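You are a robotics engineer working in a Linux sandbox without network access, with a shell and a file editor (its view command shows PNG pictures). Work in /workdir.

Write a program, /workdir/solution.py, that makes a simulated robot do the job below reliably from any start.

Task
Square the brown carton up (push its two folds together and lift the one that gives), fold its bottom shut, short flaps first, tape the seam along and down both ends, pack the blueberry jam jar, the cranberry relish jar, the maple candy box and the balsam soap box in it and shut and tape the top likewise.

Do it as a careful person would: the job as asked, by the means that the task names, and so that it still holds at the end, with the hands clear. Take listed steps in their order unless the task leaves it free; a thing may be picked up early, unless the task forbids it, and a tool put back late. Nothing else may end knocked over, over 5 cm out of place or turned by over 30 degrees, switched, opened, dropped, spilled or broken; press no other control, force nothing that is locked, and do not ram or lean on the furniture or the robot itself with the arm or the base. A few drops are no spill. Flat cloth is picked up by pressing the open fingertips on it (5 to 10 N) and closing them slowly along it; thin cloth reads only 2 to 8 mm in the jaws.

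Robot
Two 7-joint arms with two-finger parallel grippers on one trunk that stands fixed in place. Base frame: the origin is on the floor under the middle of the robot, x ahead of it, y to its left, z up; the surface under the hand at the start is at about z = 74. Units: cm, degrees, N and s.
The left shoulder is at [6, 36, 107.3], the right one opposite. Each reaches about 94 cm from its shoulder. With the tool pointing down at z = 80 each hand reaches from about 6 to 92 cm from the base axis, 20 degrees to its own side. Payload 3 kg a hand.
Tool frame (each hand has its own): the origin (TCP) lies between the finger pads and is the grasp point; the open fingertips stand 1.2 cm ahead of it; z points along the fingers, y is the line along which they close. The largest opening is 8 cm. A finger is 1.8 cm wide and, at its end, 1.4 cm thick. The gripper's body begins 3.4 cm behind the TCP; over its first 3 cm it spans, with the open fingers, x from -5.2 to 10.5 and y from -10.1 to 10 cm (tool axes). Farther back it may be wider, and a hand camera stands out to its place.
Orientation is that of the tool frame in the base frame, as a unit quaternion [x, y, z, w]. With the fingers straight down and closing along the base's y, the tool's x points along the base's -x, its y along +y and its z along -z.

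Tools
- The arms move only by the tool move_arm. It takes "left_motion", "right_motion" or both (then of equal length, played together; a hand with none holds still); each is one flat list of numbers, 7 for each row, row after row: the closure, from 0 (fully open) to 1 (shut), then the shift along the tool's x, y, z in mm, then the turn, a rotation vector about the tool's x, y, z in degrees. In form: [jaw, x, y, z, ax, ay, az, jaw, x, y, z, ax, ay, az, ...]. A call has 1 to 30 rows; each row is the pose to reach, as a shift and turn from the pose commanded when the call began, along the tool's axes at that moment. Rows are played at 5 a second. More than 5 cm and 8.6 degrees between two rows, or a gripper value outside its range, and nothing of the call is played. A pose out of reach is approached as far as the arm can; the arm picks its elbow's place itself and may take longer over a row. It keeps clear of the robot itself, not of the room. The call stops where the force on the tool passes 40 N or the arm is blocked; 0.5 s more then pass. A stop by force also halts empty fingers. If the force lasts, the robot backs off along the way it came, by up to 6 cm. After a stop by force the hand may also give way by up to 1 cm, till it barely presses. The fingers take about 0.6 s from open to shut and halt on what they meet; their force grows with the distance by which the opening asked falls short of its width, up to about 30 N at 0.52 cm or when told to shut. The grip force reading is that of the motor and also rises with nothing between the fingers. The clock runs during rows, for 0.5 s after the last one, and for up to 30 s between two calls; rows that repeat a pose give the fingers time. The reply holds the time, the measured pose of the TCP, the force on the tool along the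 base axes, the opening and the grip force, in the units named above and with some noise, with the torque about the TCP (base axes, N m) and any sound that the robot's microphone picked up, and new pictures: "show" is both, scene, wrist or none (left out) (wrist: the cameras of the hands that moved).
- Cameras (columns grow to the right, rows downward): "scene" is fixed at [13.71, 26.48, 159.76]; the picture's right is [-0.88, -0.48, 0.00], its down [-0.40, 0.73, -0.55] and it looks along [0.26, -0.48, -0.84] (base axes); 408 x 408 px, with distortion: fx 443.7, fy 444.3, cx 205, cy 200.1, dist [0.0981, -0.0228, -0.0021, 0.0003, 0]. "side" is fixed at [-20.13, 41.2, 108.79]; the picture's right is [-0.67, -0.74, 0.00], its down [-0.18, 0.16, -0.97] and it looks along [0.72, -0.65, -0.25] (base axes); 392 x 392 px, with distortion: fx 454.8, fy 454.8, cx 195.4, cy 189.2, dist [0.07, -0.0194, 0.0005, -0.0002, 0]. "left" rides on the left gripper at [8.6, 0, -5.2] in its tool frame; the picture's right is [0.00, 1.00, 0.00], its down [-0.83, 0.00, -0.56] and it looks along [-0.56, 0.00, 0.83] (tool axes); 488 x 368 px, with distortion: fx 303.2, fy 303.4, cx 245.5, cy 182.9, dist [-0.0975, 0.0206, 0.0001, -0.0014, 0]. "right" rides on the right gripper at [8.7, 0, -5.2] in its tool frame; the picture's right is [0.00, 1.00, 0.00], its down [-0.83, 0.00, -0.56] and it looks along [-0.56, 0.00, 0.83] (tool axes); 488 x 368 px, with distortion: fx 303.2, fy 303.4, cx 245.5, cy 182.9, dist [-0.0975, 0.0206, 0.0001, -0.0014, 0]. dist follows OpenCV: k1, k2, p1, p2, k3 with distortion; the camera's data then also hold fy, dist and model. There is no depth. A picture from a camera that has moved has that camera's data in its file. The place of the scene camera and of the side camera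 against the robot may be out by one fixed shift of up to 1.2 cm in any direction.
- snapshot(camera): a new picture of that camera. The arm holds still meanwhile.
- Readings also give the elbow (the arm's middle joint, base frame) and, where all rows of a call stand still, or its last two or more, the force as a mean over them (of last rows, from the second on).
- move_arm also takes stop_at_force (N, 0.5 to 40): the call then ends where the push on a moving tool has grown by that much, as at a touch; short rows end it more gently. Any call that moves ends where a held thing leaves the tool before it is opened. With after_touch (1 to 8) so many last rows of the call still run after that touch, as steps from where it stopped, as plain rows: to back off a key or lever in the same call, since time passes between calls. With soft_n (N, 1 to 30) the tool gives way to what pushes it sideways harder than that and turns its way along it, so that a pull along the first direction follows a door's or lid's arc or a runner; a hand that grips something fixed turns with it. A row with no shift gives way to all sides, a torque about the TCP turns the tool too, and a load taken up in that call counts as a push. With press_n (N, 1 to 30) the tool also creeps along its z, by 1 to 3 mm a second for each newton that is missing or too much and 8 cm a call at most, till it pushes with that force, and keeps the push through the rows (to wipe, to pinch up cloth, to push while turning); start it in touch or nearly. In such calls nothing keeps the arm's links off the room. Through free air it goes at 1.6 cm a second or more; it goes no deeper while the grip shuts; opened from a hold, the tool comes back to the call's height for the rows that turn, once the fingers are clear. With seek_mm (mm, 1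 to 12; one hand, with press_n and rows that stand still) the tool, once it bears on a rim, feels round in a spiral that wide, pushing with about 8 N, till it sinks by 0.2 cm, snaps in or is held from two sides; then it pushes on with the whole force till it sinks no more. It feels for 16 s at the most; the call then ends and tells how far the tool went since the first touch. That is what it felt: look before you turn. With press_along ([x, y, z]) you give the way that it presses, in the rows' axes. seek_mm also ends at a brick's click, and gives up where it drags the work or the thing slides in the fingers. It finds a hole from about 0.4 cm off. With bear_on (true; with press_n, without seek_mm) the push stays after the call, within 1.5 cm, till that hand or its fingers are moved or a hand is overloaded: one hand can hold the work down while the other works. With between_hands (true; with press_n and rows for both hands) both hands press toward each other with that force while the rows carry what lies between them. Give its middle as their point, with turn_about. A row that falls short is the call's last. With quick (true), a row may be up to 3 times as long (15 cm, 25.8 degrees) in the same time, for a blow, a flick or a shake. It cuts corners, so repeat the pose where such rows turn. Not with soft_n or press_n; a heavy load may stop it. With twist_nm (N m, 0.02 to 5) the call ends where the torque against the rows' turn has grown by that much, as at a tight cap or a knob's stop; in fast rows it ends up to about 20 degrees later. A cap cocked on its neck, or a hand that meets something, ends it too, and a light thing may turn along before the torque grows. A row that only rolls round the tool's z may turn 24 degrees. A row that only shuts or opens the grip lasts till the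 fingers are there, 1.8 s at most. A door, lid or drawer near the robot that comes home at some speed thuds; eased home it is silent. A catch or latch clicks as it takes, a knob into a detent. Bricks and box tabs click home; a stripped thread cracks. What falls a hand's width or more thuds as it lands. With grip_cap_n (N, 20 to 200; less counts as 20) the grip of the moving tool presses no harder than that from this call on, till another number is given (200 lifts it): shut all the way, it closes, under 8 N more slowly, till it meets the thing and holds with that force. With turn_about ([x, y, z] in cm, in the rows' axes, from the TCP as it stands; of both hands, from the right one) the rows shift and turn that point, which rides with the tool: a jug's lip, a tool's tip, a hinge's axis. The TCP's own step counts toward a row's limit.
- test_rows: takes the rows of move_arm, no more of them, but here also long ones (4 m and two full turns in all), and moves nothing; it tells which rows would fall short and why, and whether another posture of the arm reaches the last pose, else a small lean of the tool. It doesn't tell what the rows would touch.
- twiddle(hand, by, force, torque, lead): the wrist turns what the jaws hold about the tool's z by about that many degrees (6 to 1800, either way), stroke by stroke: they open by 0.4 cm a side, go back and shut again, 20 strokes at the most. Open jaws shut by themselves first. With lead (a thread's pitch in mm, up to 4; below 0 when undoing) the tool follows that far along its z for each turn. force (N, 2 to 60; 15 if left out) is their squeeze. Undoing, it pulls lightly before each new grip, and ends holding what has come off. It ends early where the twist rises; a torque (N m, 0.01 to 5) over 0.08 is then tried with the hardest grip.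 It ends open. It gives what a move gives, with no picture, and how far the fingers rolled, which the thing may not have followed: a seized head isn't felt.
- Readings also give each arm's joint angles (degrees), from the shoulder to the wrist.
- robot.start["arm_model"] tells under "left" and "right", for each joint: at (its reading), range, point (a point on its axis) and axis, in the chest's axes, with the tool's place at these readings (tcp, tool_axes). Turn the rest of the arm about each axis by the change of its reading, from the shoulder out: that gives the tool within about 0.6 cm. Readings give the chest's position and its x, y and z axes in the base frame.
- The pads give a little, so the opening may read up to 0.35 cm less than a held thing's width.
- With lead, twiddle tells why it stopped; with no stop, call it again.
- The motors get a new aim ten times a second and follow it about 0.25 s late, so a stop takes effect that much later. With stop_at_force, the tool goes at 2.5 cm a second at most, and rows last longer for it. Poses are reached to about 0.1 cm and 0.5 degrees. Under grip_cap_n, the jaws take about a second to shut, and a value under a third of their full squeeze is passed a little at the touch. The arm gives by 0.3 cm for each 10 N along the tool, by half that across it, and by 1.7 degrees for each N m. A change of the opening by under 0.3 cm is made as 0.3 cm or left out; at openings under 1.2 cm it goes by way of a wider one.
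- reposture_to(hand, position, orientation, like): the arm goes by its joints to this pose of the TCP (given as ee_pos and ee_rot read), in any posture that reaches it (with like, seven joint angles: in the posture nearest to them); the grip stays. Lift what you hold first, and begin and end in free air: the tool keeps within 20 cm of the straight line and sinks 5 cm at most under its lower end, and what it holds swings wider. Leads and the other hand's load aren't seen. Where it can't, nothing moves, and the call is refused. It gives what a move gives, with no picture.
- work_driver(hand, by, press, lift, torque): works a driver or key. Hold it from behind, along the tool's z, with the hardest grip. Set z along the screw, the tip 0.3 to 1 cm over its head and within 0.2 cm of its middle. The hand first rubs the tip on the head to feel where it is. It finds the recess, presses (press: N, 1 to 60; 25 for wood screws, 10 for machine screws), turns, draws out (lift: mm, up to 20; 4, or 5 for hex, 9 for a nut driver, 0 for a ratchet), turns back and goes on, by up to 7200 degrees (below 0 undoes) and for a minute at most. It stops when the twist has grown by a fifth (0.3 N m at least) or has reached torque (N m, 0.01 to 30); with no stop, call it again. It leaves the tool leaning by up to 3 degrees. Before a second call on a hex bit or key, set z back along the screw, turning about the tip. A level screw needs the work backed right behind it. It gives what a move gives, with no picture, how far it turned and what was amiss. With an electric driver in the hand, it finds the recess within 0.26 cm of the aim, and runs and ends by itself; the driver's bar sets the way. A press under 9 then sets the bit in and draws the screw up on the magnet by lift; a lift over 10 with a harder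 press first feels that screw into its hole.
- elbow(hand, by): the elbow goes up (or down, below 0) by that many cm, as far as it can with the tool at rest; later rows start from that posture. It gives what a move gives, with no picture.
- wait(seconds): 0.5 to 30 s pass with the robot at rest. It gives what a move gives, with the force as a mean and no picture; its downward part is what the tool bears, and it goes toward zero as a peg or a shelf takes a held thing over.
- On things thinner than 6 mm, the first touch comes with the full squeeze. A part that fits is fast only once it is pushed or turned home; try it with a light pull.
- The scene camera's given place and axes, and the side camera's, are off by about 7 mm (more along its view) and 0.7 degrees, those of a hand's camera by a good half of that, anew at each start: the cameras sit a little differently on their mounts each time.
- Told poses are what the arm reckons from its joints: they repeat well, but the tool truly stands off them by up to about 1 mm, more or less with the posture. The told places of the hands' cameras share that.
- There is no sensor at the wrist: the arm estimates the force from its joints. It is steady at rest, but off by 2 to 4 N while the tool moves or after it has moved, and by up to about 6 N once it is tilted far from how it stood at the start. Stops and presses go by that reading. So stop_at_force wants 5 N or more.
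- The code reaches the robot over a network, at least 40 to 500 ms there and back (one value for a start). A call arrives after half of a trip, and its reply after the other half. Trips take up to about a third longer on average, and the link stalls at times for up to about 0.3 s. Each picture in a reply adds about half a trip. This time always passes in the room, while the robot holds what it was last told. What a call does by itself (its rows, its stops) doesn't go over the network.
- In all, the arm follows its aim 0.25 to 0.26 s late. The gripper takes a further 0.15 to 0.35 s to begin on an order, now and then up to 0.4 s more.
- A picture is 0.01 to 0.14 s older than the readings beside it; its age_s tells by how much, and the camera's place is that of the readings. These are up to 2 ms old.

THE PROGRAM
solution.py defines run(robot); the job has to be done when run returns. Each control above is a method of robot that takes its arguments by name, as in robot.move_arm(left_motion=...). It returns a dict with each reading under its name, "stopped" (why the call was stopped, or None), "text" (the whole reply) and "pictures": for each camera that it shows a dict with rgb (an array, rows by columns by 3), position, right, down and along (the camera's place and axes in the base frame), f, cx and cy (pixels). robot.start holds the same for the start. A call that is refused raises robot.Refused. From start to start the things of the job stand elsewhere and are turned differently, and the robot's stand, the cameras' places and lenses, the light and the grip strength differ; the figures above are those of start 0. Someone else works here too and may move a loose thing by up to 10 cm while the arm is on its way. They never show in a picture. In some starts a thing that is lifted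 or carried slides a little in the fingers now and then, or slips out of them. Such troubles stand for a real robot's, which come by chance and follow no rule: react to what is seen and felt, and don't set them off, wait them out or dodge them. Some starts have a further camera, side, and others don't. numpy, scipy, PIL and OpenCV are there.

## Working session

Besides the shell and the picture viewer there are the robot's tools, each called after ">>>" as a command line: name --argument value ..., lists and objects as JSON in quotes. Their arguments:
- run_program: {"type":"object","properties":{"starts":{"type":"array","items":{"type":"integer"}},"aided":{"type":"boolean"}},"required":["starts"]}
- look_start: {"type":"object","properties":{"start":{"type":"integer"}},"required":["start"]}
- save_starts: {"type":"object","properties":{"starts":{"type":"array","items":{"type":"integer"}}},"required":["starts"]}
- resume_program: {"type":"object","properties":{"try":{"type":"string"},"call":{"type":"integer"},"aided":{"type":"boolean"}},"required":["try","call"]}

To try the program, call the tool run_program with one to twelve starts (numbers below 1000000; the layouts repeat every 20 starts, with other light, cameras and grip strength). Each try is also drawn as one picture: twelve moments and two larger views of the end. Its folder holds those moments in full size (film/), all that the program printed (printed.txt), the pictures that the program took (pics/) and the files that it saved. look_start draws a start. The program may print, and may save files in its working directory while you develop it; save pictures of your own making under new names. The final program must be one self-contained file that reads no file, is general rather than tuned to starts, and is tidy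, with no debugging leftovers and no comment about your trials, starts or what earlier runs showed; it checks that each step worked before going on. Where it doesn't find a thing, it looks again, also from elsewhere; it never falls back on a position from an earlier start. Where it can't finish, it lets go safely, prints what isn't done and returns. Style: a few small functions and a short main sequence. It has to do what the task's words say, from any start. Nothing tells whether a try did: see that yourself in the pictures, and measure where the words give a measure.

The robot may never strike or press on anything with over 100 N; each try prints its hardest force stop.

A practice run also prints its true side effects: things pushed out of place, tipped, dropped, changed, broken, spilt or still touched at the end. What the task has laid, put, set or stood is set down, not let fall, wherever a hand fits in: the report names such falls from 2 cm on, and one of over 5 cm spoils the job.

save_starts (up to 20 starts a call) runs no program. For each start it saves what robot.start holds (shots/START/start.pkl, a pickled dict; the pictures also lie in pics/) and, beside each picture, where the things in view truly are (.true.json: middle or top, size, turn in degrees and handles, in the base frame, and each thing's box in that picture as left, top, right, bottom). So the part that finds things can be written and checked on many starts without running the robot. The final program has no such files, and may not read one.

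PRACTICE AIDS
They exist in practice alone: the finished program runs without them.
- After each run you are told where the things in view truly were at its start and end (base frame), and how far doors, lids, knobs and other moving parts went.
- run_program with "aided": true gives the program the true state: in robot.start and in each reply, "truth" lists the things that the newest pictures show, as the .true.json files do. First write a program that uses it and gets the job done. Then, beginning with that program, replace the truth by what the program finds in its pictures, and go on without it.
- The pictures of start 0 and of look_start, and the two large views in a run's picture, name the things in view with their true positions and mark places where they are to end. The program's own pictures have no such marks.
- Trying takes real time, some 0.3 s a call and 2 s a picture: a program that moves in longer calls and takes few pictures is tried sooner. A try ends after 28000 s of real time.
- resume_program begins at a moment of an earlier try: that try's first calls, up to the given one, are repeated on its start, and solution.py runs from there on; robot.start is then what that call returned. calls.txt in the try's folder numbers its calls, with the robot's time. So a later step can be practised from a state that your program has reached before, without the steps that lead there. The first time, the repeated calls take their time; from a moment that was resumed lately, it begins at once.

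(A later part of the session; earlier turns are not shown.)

```bash
cd /workdir; sed -n '/KEEP 3/,$p' runs/100_start414/log.txt | cut -c1-260
```

```text
#91 KEEP 3 t=198
#96 dwell lebo=156 ribo=153 [-0.9 -4.2  2.3] [0.7 2.8 0.8]
#105 short True bawa=90 lebo=95 ribo=93 tilt 90 ([42.2, -25.0, 92.1], -111.0)
#113 hold [-0.1 -0.7 17. ]
#113 long True [-0.1 -0.7 17. ]
#115 locate [  43.02  -24.87 -104.05    0.  ] 0.66 babo=90 bawa=88 frbo=90 lebo=95 ribo=93 tilt 90 ([42.5, -25.3, 92.1], -105.0)
#123 took tape gun [ 53.39 -55.37  24.96] ([53.2, -55.6, 78.9], 25.0, 0) o 2.21
    ~124 t=287.9 tape gun rel [-4.13  1.71  0.83] z 81 tilt 0 o 2.21 g 29.2 F [-0.2 -1.1 -5.5] T [-0.03  0.32  0.05]
    seat 0.74084
  !126 move_arm in ['lay_tape', 'carry'] heard: thud / stopped in row 27 (right hand): the held thing left the tool
    ~126 t=294.9 tape gun rel [-42.03  -0.16  -1.86] z 115 tilt 176 o 0.0 g 22.8 F [-1.1  2.5  0.5] T [ 0.11 -0.07 -0.21]
#136 handle (array([ 65.97, -33.11, 252.19,   0.  ]), False) 0.98 ([61.2, -41.7, 76.7], -108.0, 176)
    gun [ 65.97 -33.11 252.19   0.  ] False 0.48415995
  !138 move_arm in ['right_gun', 'draw_clear'] stopped in row 30 (right hand): the force on the tool changed by as much as was asked
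#140 drawn True
#147 handle (array([  59.87,  -35.55, -107.83,    0.  ]), False) 0.98 ([55.2, -43.9, 76.9], -109.0, 180)
    gun [  59.87  -35.55 -107.83    0.  ] False 0.51121604
#147 drawn False
  !149 move_arm in ['right_gun', 'hang_gun'] the right forearm leant on something, up to 34 N / hardest press of base, trunk or arm so far: 34 N
  !150 move_arm in ['right_gun', 'hang_gun'] the right forearm leant on something, up to 44 N / hardest press of base, trunk or arm so far: 43 N / stopped in row 1 (right hand): the arm was blocked (forearm on something outside)
  !151 move_arm in ['seal', 'right_gun'] the right forearm leant on something, up to 10 N / hardest press of base, trunk or arm so far: 43 N
  !152 move_arm in ['right_gun', 'rest'] the right forearm leant on something, up to 9 N / hardest press of base, trunk or arm so far: 43 N
  !153 reposture_to in ['rest', 'swing'] hardest press of base, trunk or arm so far: 43 N
  !154 move_arm in ['from_above', 'look'] hardest press of base, trunk or arm so far: 43 N
  !156 move_arm in ['find_handle', 'look'] hardest press of base, trunk or arm so far: 43 N
#157 handle (array([ 59.86, -35.48, 252.39,   0.  ]), False) 0.97 ([55.2, -43.9, 76.9], -109.0, 180)
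    gun [ 59.86 -35.48 252.39   0.  ] False 0.5156084
#157 drawn False
  !158 reposture_to in ['swing_over', 'swing'] hardest press of base, trunk or arm so far: 43 N
  !159 move_arm in ['right_gun', 'hang_gun'] the right forearm leant on something, up to 43 N / hardest press of base, trunk or arm so far: 43 N / stopped in row 30 (right hand): the arm was blocked (forearm on something outside)
  !160 move_arm in ['seal', 'right_gun'] the right forearm leant on something, up to 8 N / hardest press of base, trunk or arm so far: 43 N
  !161 move_arm in ['right_gun', 'rest'] the right forearm leant on something, up to 7 N / hardest press of base, trunk or arm so far: 43 N
  !162 reposture_to in ['rest', 'swing'] hardest press of base, trunk or arm so far: 43 N
  !163 move_arm in ['from_above', 'look'] hardest press of base, trunk or arm so far: 43 N
  !165 move_arm in ['find_handle', 'look'] hardest press of base, trunk or arm so far: 43 N
#166 handle (array([  59.84,  -35.53, -108.26,    0.  ]), False) 0.98 ([55.2, -43.9, 76.9], -109.0, 180)
    gun [  59.84  -35.53 -108.26    0.  ] False 0.50683427
#166 drawn False
  !167 reposture_to in ['swing_over', 'swing'] hardest press of base, trunk or arm so far: 43 N
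  !168 move_arm in ['right_gun', 'hang_gun'] the right forearm leant on something, up to 44 N / hardest press of base, trunk or arm so far: 43 N / stopped in row 30 (right hand): the arm was blocked (forearm on something outside)
  !169 move_arm in ['seal', 'right_gun'] the right forearm leant on something, up to 14 N / hardest press of base, trunk or arm so far: 43 N
  !170 move_arm in ['right_gun', 'rest'] the right forearm leant on something, up to 13 N / hardest press of base, trunk or arm so far: 43 N
  !171 reposture_to in ['rest', 'swing'] hardest press of base, trunk or arm so far: 43 N
  !172 move_arm in ['from_above', 'look'] hardest press of base, trunk or arm so far: 43 N
  !174 move_arm in ['find_handle', 'look'] hardest press of base, trunk or arm so far: 43 N
#175 handle (array([  59.86,  -35.45, -107.94,    0.  ]), False) 0.98 ([55.2, -43.9, 76.9], -109.0, 180)
    gun [  59.86  -35.45 -107.94    0.  ] False 0.48537672
#175 drawn False
  !176 reposture_to in ['swing_over', 'swing'] hardest press of base, trunk or arm so far: 43 N
  !177 move_arm in ['right_gun', 'hang_gun'] the right forearm leant on something, up to 42 N / hardest press of base, trunk or arm so far: 43 N / stopped in row 30 (right hand): the arm was blocked (forearm on something outside)
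  !178 move_arm in ['seal', 'right_gun'] the right forearm leant on something, up to 12 N / hardest press of base, trunk or arm so far: 43 N
  !179 move_arm in ['right_gun', 'rest'] the right forearm leant on something, up to 8 N / hardest press of base, trunk or arm so far: 43 N
  !180 reposture_to in ['rest', 'swing'] hardest press of base, trunk or arm so far: 43 N
  !181 move_arm in ['from_above', 'look'] hardest press of base, trunk or arm so far: 43 N
  !183 move_arm in ['find_handle', 'look'] hardest press of base, trunk or arm so far: 43 N
#184 handle (array([  59.88,  -35.44, -107.92,    0.  ]), False) 0.98 ([55.2, -43.9, 76.9], -109.0, 180)
    gun [  59.88  -35.44 -107.92    0.  ] False 0.47268692
#184 drawn False
  !185 reposture_to in ['swing_over', 'swing'] hardest press of base, trunk or arm so far: 43 N
  !186 move_arm in ['right_gun', 'hang_gun'] the right forearm leant on something, up to 45 N / hardest press of base, trunk or arm so far: 44 N / stopped in row 30 (right hand): the arm was blocked (forearm on something outside)
  !187 move_arm in ['seal', 'right_gun'] the right forearm leant on something, up to 10 N / hardest press of base, trunk or arm so far: 44 N
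  !188 move_arm in ['right_gun', 'rest'] the right forearm leant on something, up to 10 N / hardest press of base, trunk or arm so far: 44 N
  !189 reposture_to in ['rest', 'swing'] hardest press of base, trunk or arm so far: 44 N
  !190 move_arm in ['from_above', 'look'] hardest press of base, trunk or arm so far: 44 N
  !192 move_arm in ['find_handle', 'look'] hardest press of base, trunk or arm so far: 44 N
#193 handle (array([  59.87,  -35.55, -107.58,    0.  ]), False) 0.97 ([55.2, -43.9, 76.9], -109.0, 180)
    gun [  59.87  -35.55 -107.58    0.  ] False 0.47715276
#193 drawn False
  !194 reposture_to in ['swing_over', 'swing'] hardest press of base, trunk or arm so far: 44 N
  !195 move_arm in ['right_gun', 'hang_gun'] the right forearm leant on something, up to 42 N / hardest press of base, trunk or arm so far: 44 N / stopped in row 30 (right hand): the arm was blocked (forearm on something outside)
  !196 move_arm in ['seal', 'right_gun'] hardest press of base, trunk or arm so far: 44 N
  !197 move_arm in ['right_gun', 'rest'] hardest press of base, trunk or arm so far: 44 N
  !198 reposture_to in ['rest', 'swing'] hardest press of base, trunk or arm so far: 44 N
STOP the tape gun cannot be taken up again ['run:1544', 'seal_bottom:1280', 'seal:1271', 'again:773', 'right_gun:761']
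#198 END t=516 | l [ 45.9  21.9 110. ] F[ 2.  0. -1.] o8.0 [21, -23, -1, 138, 0, 65, 20] | r [ 46.  -56.  109.9] F[-2.  1.  0.] o5.7 [-1, -20, -24, 134, -9, 65, -19]
  !199 move_arm in ['run', 'let_go'] hardest press of base, trunk or arm so far: 44 N
  !200 move_arm in ['let_go', 'rest'] hardest press of base, trunk or arm so far: 44 N
  !201 reposture_to in ['rest', 'swing'] hardest press of base, trunk or arm so far: 44 N
  !202 reposture_to in ['rest', 'swing'] hardest press of base, trunk or arm so far: 44 N
```

```bash
cd /workdir; sed -n '/KEEP 0/,$p' runs/100_start426/log.txt | cut -c1-260
```

```text
#17 KEEP 0 t=22
edge 41.5 work [  47.    -29.7  -117.58    0.  ] {'left': array([0.29, 0.42, 0.  ]), 'right': array([0.16, 0.07, 0.  ])}
#34 took maple candy box [ 60.03   3.57 171.18] ([60.0, 3.5, 77.5], 170.0, 0) o 4.9
    ~35 t=49.4 maple can rel [ 0.07 -0.09  1.43] z 84 tilt 0 o 4.9 g 17.3 F [ 1.   0.2 -2.2] T [-0.19  0.15  0.13]
#43 sheet [ 61.64 -20.26] -104.5 0.73 ([61.3, -20.5, 74.2], -106.0, 0)
  !60 move_arm in ['view_sheet', 'rest'] left hand out of reach, : row 3 (row 3: the arm is stretched; short by 3.4 cm and 0.0 degrees)
#63 sheet [ 55.56 -16.69] -96.6 0.61 ([55.1, -16.9, 74.2], -97.0, 0)
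#77 locate [ 55.59 -17.69 -96.8    0.  ] 0.69 bawa=95 tilt 0 ([50.1, -16.0, 81.8], -97.0)
#77 KEEP 1 t=149
#90 locate [ 54.98 -17.08 -91.28   0.41] 0.88 bawa=95 tilt 90 ([54.7, -16.7, 92.1], -91.0)
#90 KEEP 2 t=178
#100 locate [  47.17  -29.56 -116.47   -2.79] 0.65 bawa=90 tilt 90 ([46.6, -29.6, 92.1], -117.0)
#100 KEEP 3 t=199
#105 dwell lebo=157 ribo=150 [-0.9 -2.   2. ] [3.8 4.4 0.5]
#114 short True bawa=91 lebo=96 ribo=91 tilt 90 ([46.7, -29.5, 92.1], -117.0)
#122 hold [-0.3 -1.6 16.1]
#122 long True [-0.3 -1.6 16.1]
#124 locate [  47.65  -29.79 -111.82    0.  ] 0.65 babo=90 bato=3 bawa=88 frbo=89 lebo=95 ribo=91 tilt 89 ([47.1, -30.1, 92.1], -113.0)
#132 took tape gun [ 65.69 -55.24  10.4 ] ([65.3, -55.4, 78.8], 11.0, 0) o 2.2
    ~133 t=281.9 tape gun rel [-3.91  1.71  0.88] z 81 tilt 0 o 2.2 g 41.2 F [-0.9  0.4 -5. ] T [-0.02  0.09 -0.09]
    seat 0.82844305
    seat 0.8273498
    roll (-13.4, -4.2, 117) 0 2.2 41.0 T 0.44 F [-0.04 -6.5 ]
    roll (-11.85, -4.2, 117) 0 2.2 41.2 T 0.54 F [-0.54 -7.5 ]
    roll (-11.85, -4.2, 117) 0.3 2.2 40.4 T 0.61 F [-2.04 -8.  ]
  !141 move_arm in ['guide', 'carry'] heard: rip
    roll (-11.85, -4.2, 118) 0.6 2.2 41.9 T 0.71 F [-4.72 -7.2 ]
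  !142 move_arm in ['guide', 'carry'] heard: rip, rip
    roll (-10.6, -0.8, 96) 0.6 2.2 40.9 T 1.14 F [-6.61 -8.1 ]
  !143 move_arm in ['guide', 'carry'] heard: rip
    roll (-8.9, 0.5, 72) 0.6 2.2 40.6 T 0.17 F [ 0.37 -4.5 ]
#146 hold [-0.5  0.  17.1]
  !147 move_arm in ['guide', 'carry'] heard: rip, rip, rip
    roll (10.6, 0.4, 66) 0 2.2 40.9 T 0.49 F [-1.99 -5.1 ]
  !149 move_arm in ['shift_hold', 'hold_down'] heard: snap, rip
#150 hold [ 0.6  0.4 16.5]
  !151 move_arm in ['guide', 'carry'] heard: rip
    ~151 t=329.8 tape gun rel [-4.09  1.45  0.88] z 105 tilt 90 o 2.32 g 40.9 F [ 1.2 -2.6 -8.4] T [0.06 0.39 0.35]
    roll (11.4, -0.8, 32) 0 2.32 40.9 T -0.36 F [ 1.97 -8.4 ]
  !152 move_arm in ['guide', 'carry'] heard: rip
    roll (10, -2, 25) 0 2.32 40.8 T -0.52 F [ 6.41 -5.3 ]
  !153 move_arm in ['guide', 'carry'] heard: rip
    roll (10, -4.5, 25) 0 2.32 41.3 T -0.65 F [ 6.  -6.3]
  !154 move_arm in ['guide', 'carry'] heard: snap
    ~154 t=336.9 tape gun rel [-3.99  1.75  0.96] z 103 tilt 89 o 2.2 g 40.9 F [ 3.6  0.1 -9.2] T [-0.27  0.54 -0.16]
    roll (20, -4, 35) 0 2.2 40.9 T 0.22 F [-1.43 -9.2 ]
#166 locate [  48.26  -29.2  -111.29    0.  ] 0.67 babo=90 bawa=88 frbo=90 lebo=95 ribo=91 tilt 90 ([47.8, -29.6, 92.1], -112.0)
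    contrast [ 0.43  0.44  0.43  0.44  0.44  0.45  0.17 -0.02 -0.02 -0.02 -0.02]
#170 locate [  48.23  -29.27 -111.05    0.  ] 0.67 babo=90 bawa=88 frbo=90 lebo=95 ribo=91 tilt 90 ([47.8, -29.6, 92.1], -112.0)
#185 hold [-0.7  0.8 16.9]
#185 long True [-0.7  0.8 16.9]
#187 locate [  47.51  -29.77 -118.26    0.  ] 0.64 babo=90 bawa=88 frbo=90 lebo=95 ribo=91 tilt 89 ([46.9, -30.1, 92.1], -119.0)
#195 took tape gun [ 65.75 -55.28  11.18] ([65.5, -55.3, 78.9], 11.0, 0) o 2.2
    seat 0.8285332
    seat 0.8274185
    roll (-13.4, -4.2, 117) 0 2.2 40.8 T 0.5 F [-0.7 -7.8]
    roll (-11.85, -4.2, 117) 0 2.2 40.4 T 0.47 F [-2.78 -7.4 ]
  !203 move_arm in ['guide', 'carry'] heard: rip
    roll (-11.85, -4.2, 117) 0.3 2.2 40.5 T 0.89 F [-4.98 -7.  ]
  !204 move_arm in ['guide', 'carry'] heard: rip, rip
    roll (-10.6, -0.8, 96) 0.3 2.24 41.3 T 1.4 F [-7.32 -8.7 ]
  !205 move_arm in ['guide', 'carry'] heard: rip
    roll (-8.9, 0.5, 72) 0.3 2.2 41.1 T 0.36 F [ 0.24 -4.3 ]
  !206 move_arm in ['tape_down', 'shift_hold'] heard: rip
#208 hold [-0.8  0.  18.2]
  !209 move_arm in ['guide', 'carry'] heard: rip, rip, rip, rip
    roll (10.6, 0.4, 66) 0 2.2 40.9 T 0.26 F [-2.43 -5.6 ]
  !211 move_arm in ['shift_hold', 'hold_down'] heard: rip
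#212 hold [ 0.3 -0.3 17.2]
  !213 move_arm in ['guide', 'carry'] heard: rip
    ~213 t=469.8 tape gun rel [-4.32  1.58  0.91] z 105 tilt 89 o 2.24 g 41.5 F [ 0.  -3.4 -8.5] T [-0.12  0.31  0.23]
    roll (11.4, -0.8, 32) 0 2.24 41.5 T -0.19 F [ 2.99 -8.5 ]
  !214 move_arm in ['guide', 'carry'] heard: rip
    roll (10, -2, 25) 0 2.24 40.8 T -0.42 F [ 4.11 -6.4 ]
  !215 move_arm in ['guide', 'carry'] heard: rip
    roll (10, -4.5, 25) 0 2.24 40.9 T -0.32 F [ 3.67 -6.7 ]
  !216 move_arm in ['guide', 'carry'] heard: snap
    roll (20, -4, 35) 0 2.2 41.0 T 0.27 F [-1.51 -9.7 ]
#228 locate [  48.3   -28.52 -116.46    0.  ] 0.7 babo=90 bawa=88 frbo=90 lebo=95 ribo=92 tilt 90 ([47.8, -28.9, 92.1], -118.0)
    contrast [0.41 0.43 0.42 0.42 0.44 0.45 0.46 0.45 0.45 0.46 0.47]
    contrast [0.41 0.41 0.41 0.41]
    contrast [0.36 0.34 0.34 0.35]
#234 KEEP 4 t=510
#236 locate [  48.31  -28.53 -116.84    0.  ] 0.67 babo=90 bawa=88 frbo=90 lebo=95 ribo=92 tilt 90 ([47.8, -28.9, 92.1], -118.0)
#254 locate [  47.6   -24.03 -116.08    0.  ] 0.66 babo=90 bawa=88 frbo=90 lebo=93 ribo=91 tilt 90 ([47.1, -24.4, 74.8], -116.0)
#254 KEEP 5 t=557
#269 locate [  48.66  -23.55 -116.89    0.  ] 0.45 babo=90 bato=-86 bawa=88 frbo=90 frto=-84 lebo=92 leto=-82 ribo=90 rito=-84 tilt 90 ([47.6, -24.2, 74.8], -116.0)
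#269 KEEP 6 t=594
#278 took blueberry jam jar [ 73.55   4.02 166.06] ([73.4, 4.0, 78.8], 84.0, 0) o 4.98
    ~279 t=616.8 blueberry rel [-1.11 -0.02  2.71] z 91 tilt 0 o 4.98 g 18.3 F [ 1.1 -0.3 -3.2] T [-0.11  0.22 -0.03]
#284 packed blueberry jam jar ([45.8, -22.0, 77.2], -178.0, 0)
#288 locate [  48.6   -23.53 -116.9     0.  ] 0.51 babo=90 bato=-86 bawa=88 frbo=90 frto=-84 lebo=92 leto=-82 ribo=90 rito=-84 tilt 90 ([47.6, -24.2, 74.8], -116.0)
    looks 0.17746401
#297 took cranberry relish jar [  73.75   13.88 -382.87] ([73.9, 13.8, 78.8], -109.0, 0) o 4.98
    ~298 t=659.2 cranberry rel [-1.01  0.06  2.99] z 95 tilt 0 o 4.98 g 18.9 F [-2.4  0.3 -3. ] T [-0.11  0.22  0.06]
#304 packed cranberry relish jar ([51.8, -25.2, 77.2], 162.0, 0)
#308 locate [  48.57  -23.52 -116.81    0.  ] 0.5 babo=90 bato=-86 bawa=88 frbo=90 frto=-84 lebo=92 leto=-82 ribo=90 rito=-84 tilt 90 ([47.6, -24.2, 74.8], -116.0)
    looks 0.32761645
#317 took maple candy box [68.02 24.93 -9.31] ([68.1, 25.0, 77.6], 171.0, 0) o 4.9
    ~318 t=708.5 maple can rel [ 2.31 -0.06  3.34] z 95 tilt 29 o 4.9 g 19.3 F [-2.   0.2 -1.1] T [-0.23  0.03  0.12]
    ~321 t=718.2 maple can rel [1.91 0.39 5.18] z 81 tilt 0 o 5.78 g 0.2 F [-2.1  1.5 -1. ] T [-0.04 -0.16 -0.1 ]
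#324 packed maple candy box ([43.9, -29.0, 76.2], 159.0, 0)
#328 locate [  48.69  -23.6  -115.82    0.  ] 0.51 babo=90 bato=-86 bawa=88 frbo=90 frto=-84 lebo=92 leto=-82 ribo=90 rito=-84 tilt 90 ([47.7, -24.3, 74.8], -115.0)
    looks 0.16407873
#337 took balsam soap box [ 55.74  18.07 240.45] ([55.8, 18.0, 77.5], 61.0, 0) o 4.79
    ~338 t=750.5 balsam so rel [ 1.75 -0.11  2.86] z 92 tilt 29 o 4.79 g 20.4 F [-1.1 -1.1 -1.4] T [-0.24  0.07  0.18]
  !339 move_arm in ['put_in', 'lower'] stopped in row 27 (left hand): the force on the tool changed by as much as was asked
    ~340 t=758.9 balsam so rel [ 0.76 -0.54  6.04] z 82 tilt 0 o 5.78 g 0.1 F [-3.3 -1.9  2.1] T [-0.1  -0.27 -0.04]
#343 packed balsam soap box ([51.6, -17.2, 76.2], 148.0, 0)
#347 locate [  48.93  -23.44 -116.64    0.  ] 0.51 babo=90 bato=-85 bawa=88 frbo=90 frto=-84 lebo=90 leto=-82 ribo=90 rito=-84 tilt 90 ([48.0, -24.0, 74.8], -115.0)
    looks 0.23332532
#347 KEEP 7 t=769
#352 raised babo=90 bato=-85 bawa=88 frbo=90 frto=-84 lebo=90 leto=7 ribo=90 rito=10 tilt 90 ([48.0, -23.9, 74.8], -116.0)
#356 dwell lebo=90 leto=160 ribo=90 rito=150 [-2.2 -4.8  5. ] [2.8 1.9 1. ]
#365 short True babo=90 bato=-85 bawa=88 frbo=90 frto=-84 lebo=90 leto=98 ribo=90 rito=87 tilt 90 ([48.0, -23.9, 74.8], -116.0)
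#374 hold [-0.8 -0.7 17.4]
#374 long True [-0.8 -0.7 17.4]
#376 locate [  48.99  -24.05 -117.51    0.  ] 0.65 babo=90 bato=90 bawa=88 frbo=90 frto=90 lebo=90 leto=98 ribo=90 rito=92 tilt 90 ([48.5, -24.2, 74.8], -116.0)
#384 took tape gun [ 65.87 -55.2   11.73] ([65.5, -55.3, 78.8], 12.0, 0) o 2.2
    ~385 t=871.7 tape gun rel [-4.09  1.68  0.92] z 81 tilt 0 o 2.2 g 40.9 F [-0.8  0.2 -4.1] T [ 0.07  0.12 -0.1 ]
    seat 0.82839805
    seat 0.8283154
  !390 move_arm in ['guide', 'carry'] right hand out of reach, : row 8 (row 8: the arm is stretched; short by 1.0 cm and 2.0 degrees)
STOP right hand out of reach, approached as far as the arm can: row 8 (row 8: the arm is stretched; short by 1.0 cm and 2.0 degrees) ['run:1544', 'seal_top:1412', 'seal:1271', 'again:768', 'lay_tape:1226', 'tape_up:1195', 'guide:1186', 'carry:580']
#391 END t=888 | l [ 45.8 -28.6  86.8] F[-2.  1. 16.] o8.0 [33, 48, 25, 90, -123, 13, 109] | r [60.1 -2.  98. ] F[ 3. -1. -9.] o2.2 [7, 79, 40, 27, 22, 130, 90]
  !392 move_arm in ['run', 'let_go'] right hand out of reach, : row 10 (row 10: the arm is stretched; short by 1.0 cm and 0.0 degrees)
```

View /workdir/runs/100_start426/film.png

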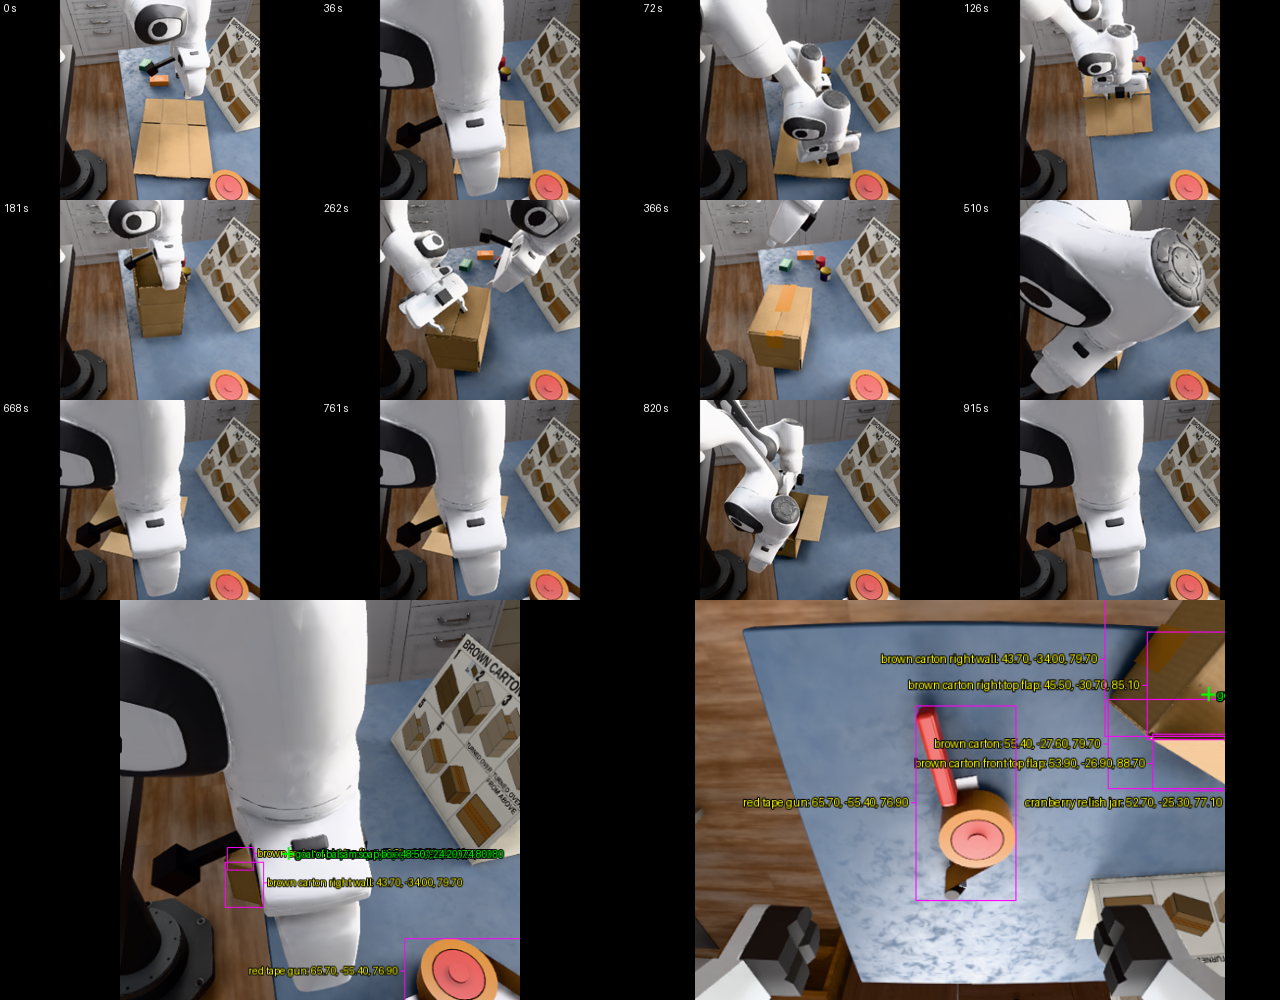

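View /workdir/runs/100_start414/film.png

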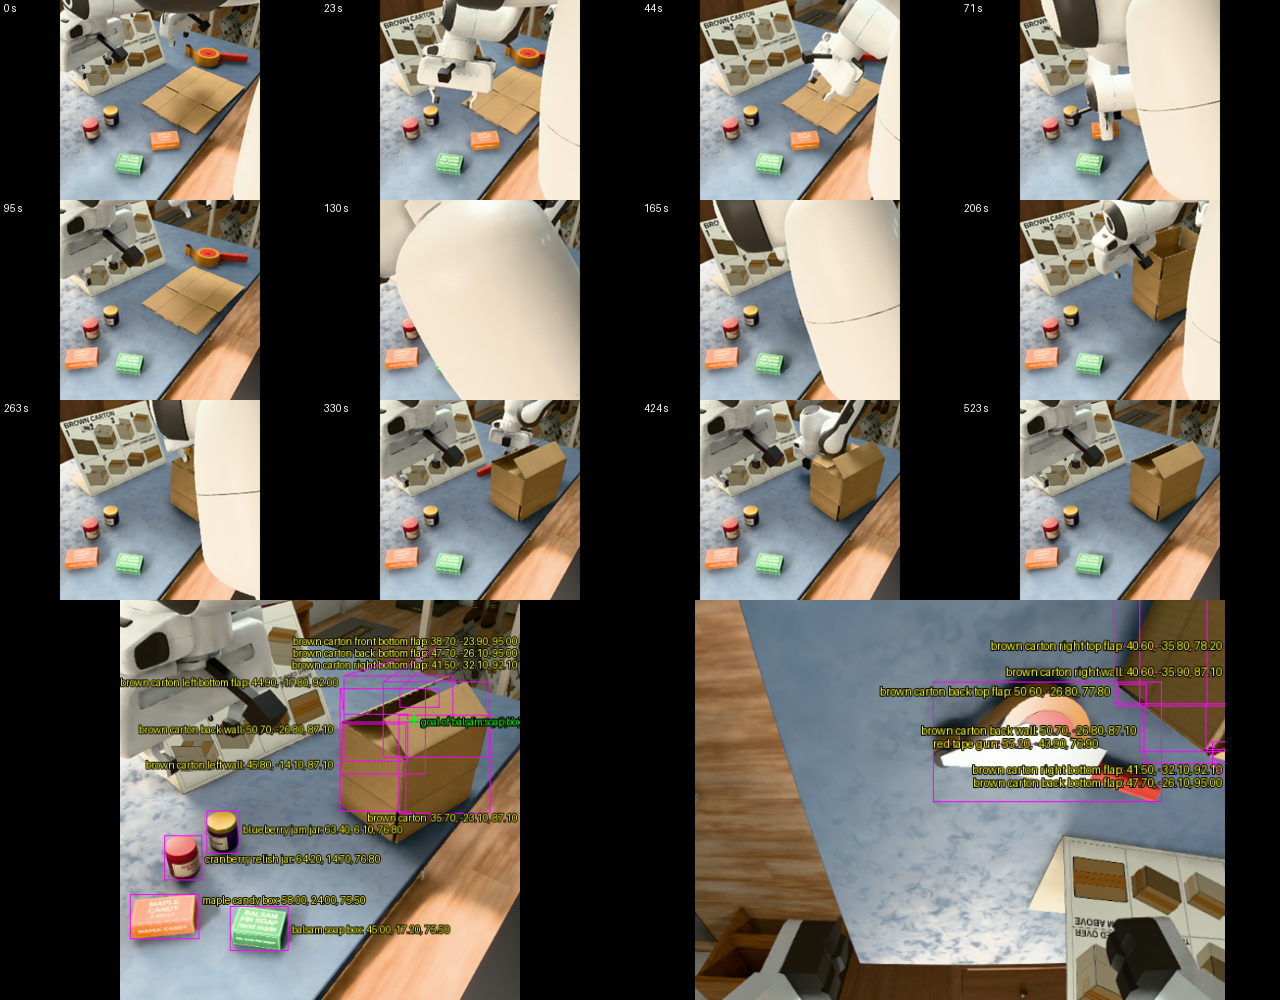

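```bash
cd /workdir; cat kin.py | head -60
```

```text
import numpy as np, pickle
from scipy.spatial.transform import Rotation as Rot
exec(open('/workdir/lib0.py').read())
def skew(a): return np.array([[0,-a[2],a[1]],[a[2],0,-a[0]],[-a[1],a[0],0]])
class Arm:
    def __init__(s,start,h):
        m=start['arm_model'][h]; s.h=h
        s.at=np.array(m['at']); s.ax=np.array([unit(a) for a in m['axis']]); s.pt=np.array(m['point'])+np.array(start['chest position'])
        s.rng=np.array(m['range']); s.tcp=np.array(m['tcp'])+np.array(start['chest position']); s.T=np.array(m['tool_axes']).T
        s.K=[skew(a) for a in s.ax]; s.K2=[k@k for k in s.K]
    def fk(s,q):
        R=np.eye(3); p=np.zeros(3); A=np.zeros((7,3)); P=np.zeros((7,3)); d=np.radians(q-s.at); sn=np.sin(d); cs=1-np.cos(d)
        for i in range(7):
            A[i]=R@s.ax[i]; P[i]=R@s.pt[i]+p
            R=R@(np.eye(3)+sn[i]*s.K[i]+cs[i]*s.K2[i]); p=P[i]-R@s.pt[i]
        return R@s.tcp+p,R@s.T,A,P
    def ik(s,p,R,q,n=60,mid=0.0):
        q=np.array(q,float); c=s.rng.mean(1); w=(s.rng[:,1]-s.rng[:,0])/2
        for it in range(n):
            p0,R0,A,P=s.fk(q); M=R@R0.T
            e=np.r_[p-p0,20*Rot.from_matrix(M).as_rotvec()]
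            ok=np.linalg.norm(e)<0.05
            if ok and (not mid or it>n//2): break
            J=np.vstack([np.cross(A,p0-P).T,20*A.T]); Ji=J.T@np.linalg.inv(J@J.T+0.5*np.eye(6))
            dq=Ji@e
            if mid and it<=n//2:
                x=(q-c)/w; g=-mid*x**7*3; dq+=g-np.linalg.pinv(J)@(J@g)
            m=np.abs(dq).max(); dq*=min(1,0.3/max(m,1e-9))
            q=np.clip(q+np.degrees(dq),s.rng[:,0],s.rng[:,1])
        return q,np.linalg.norm(e)
    def margin(s,q): return np.minimum(q-s.rng[:,0],s.rng[:,1]-q).min()
    def sols(s,p,R,n=30,seed=0):
        rg=np.random.default_rng(seed); out=[]
        for i in range(n):
            q0=s.rng[:,0]+(0.1+0.8*rg.random(7))*(s.rng[:,1]-s.rng[:,0]); q0[0]*=0.5;q0[2]*=0.6
            q,e=s.ik(p,R,q0,60,0.3)
            if e<0.1 and not any(np.abs(q-o).max()<25 for o in out): out.append(q)
        return sorted(out,key=lambda q:-s.margin(q))
    def track(s,path,q,mid=0.0):
        Q=[]
        for p,R in path:
            q,e=s.ik(p,R,q,12,mid)
            if e>0.3: return Q,False
            Q.append(q)
        return Q,True
S=pickle.load(open('/workdir/shots/14/start.pkl','rb')); AR={h:Arm(S,h) for h in('left','right')}
```

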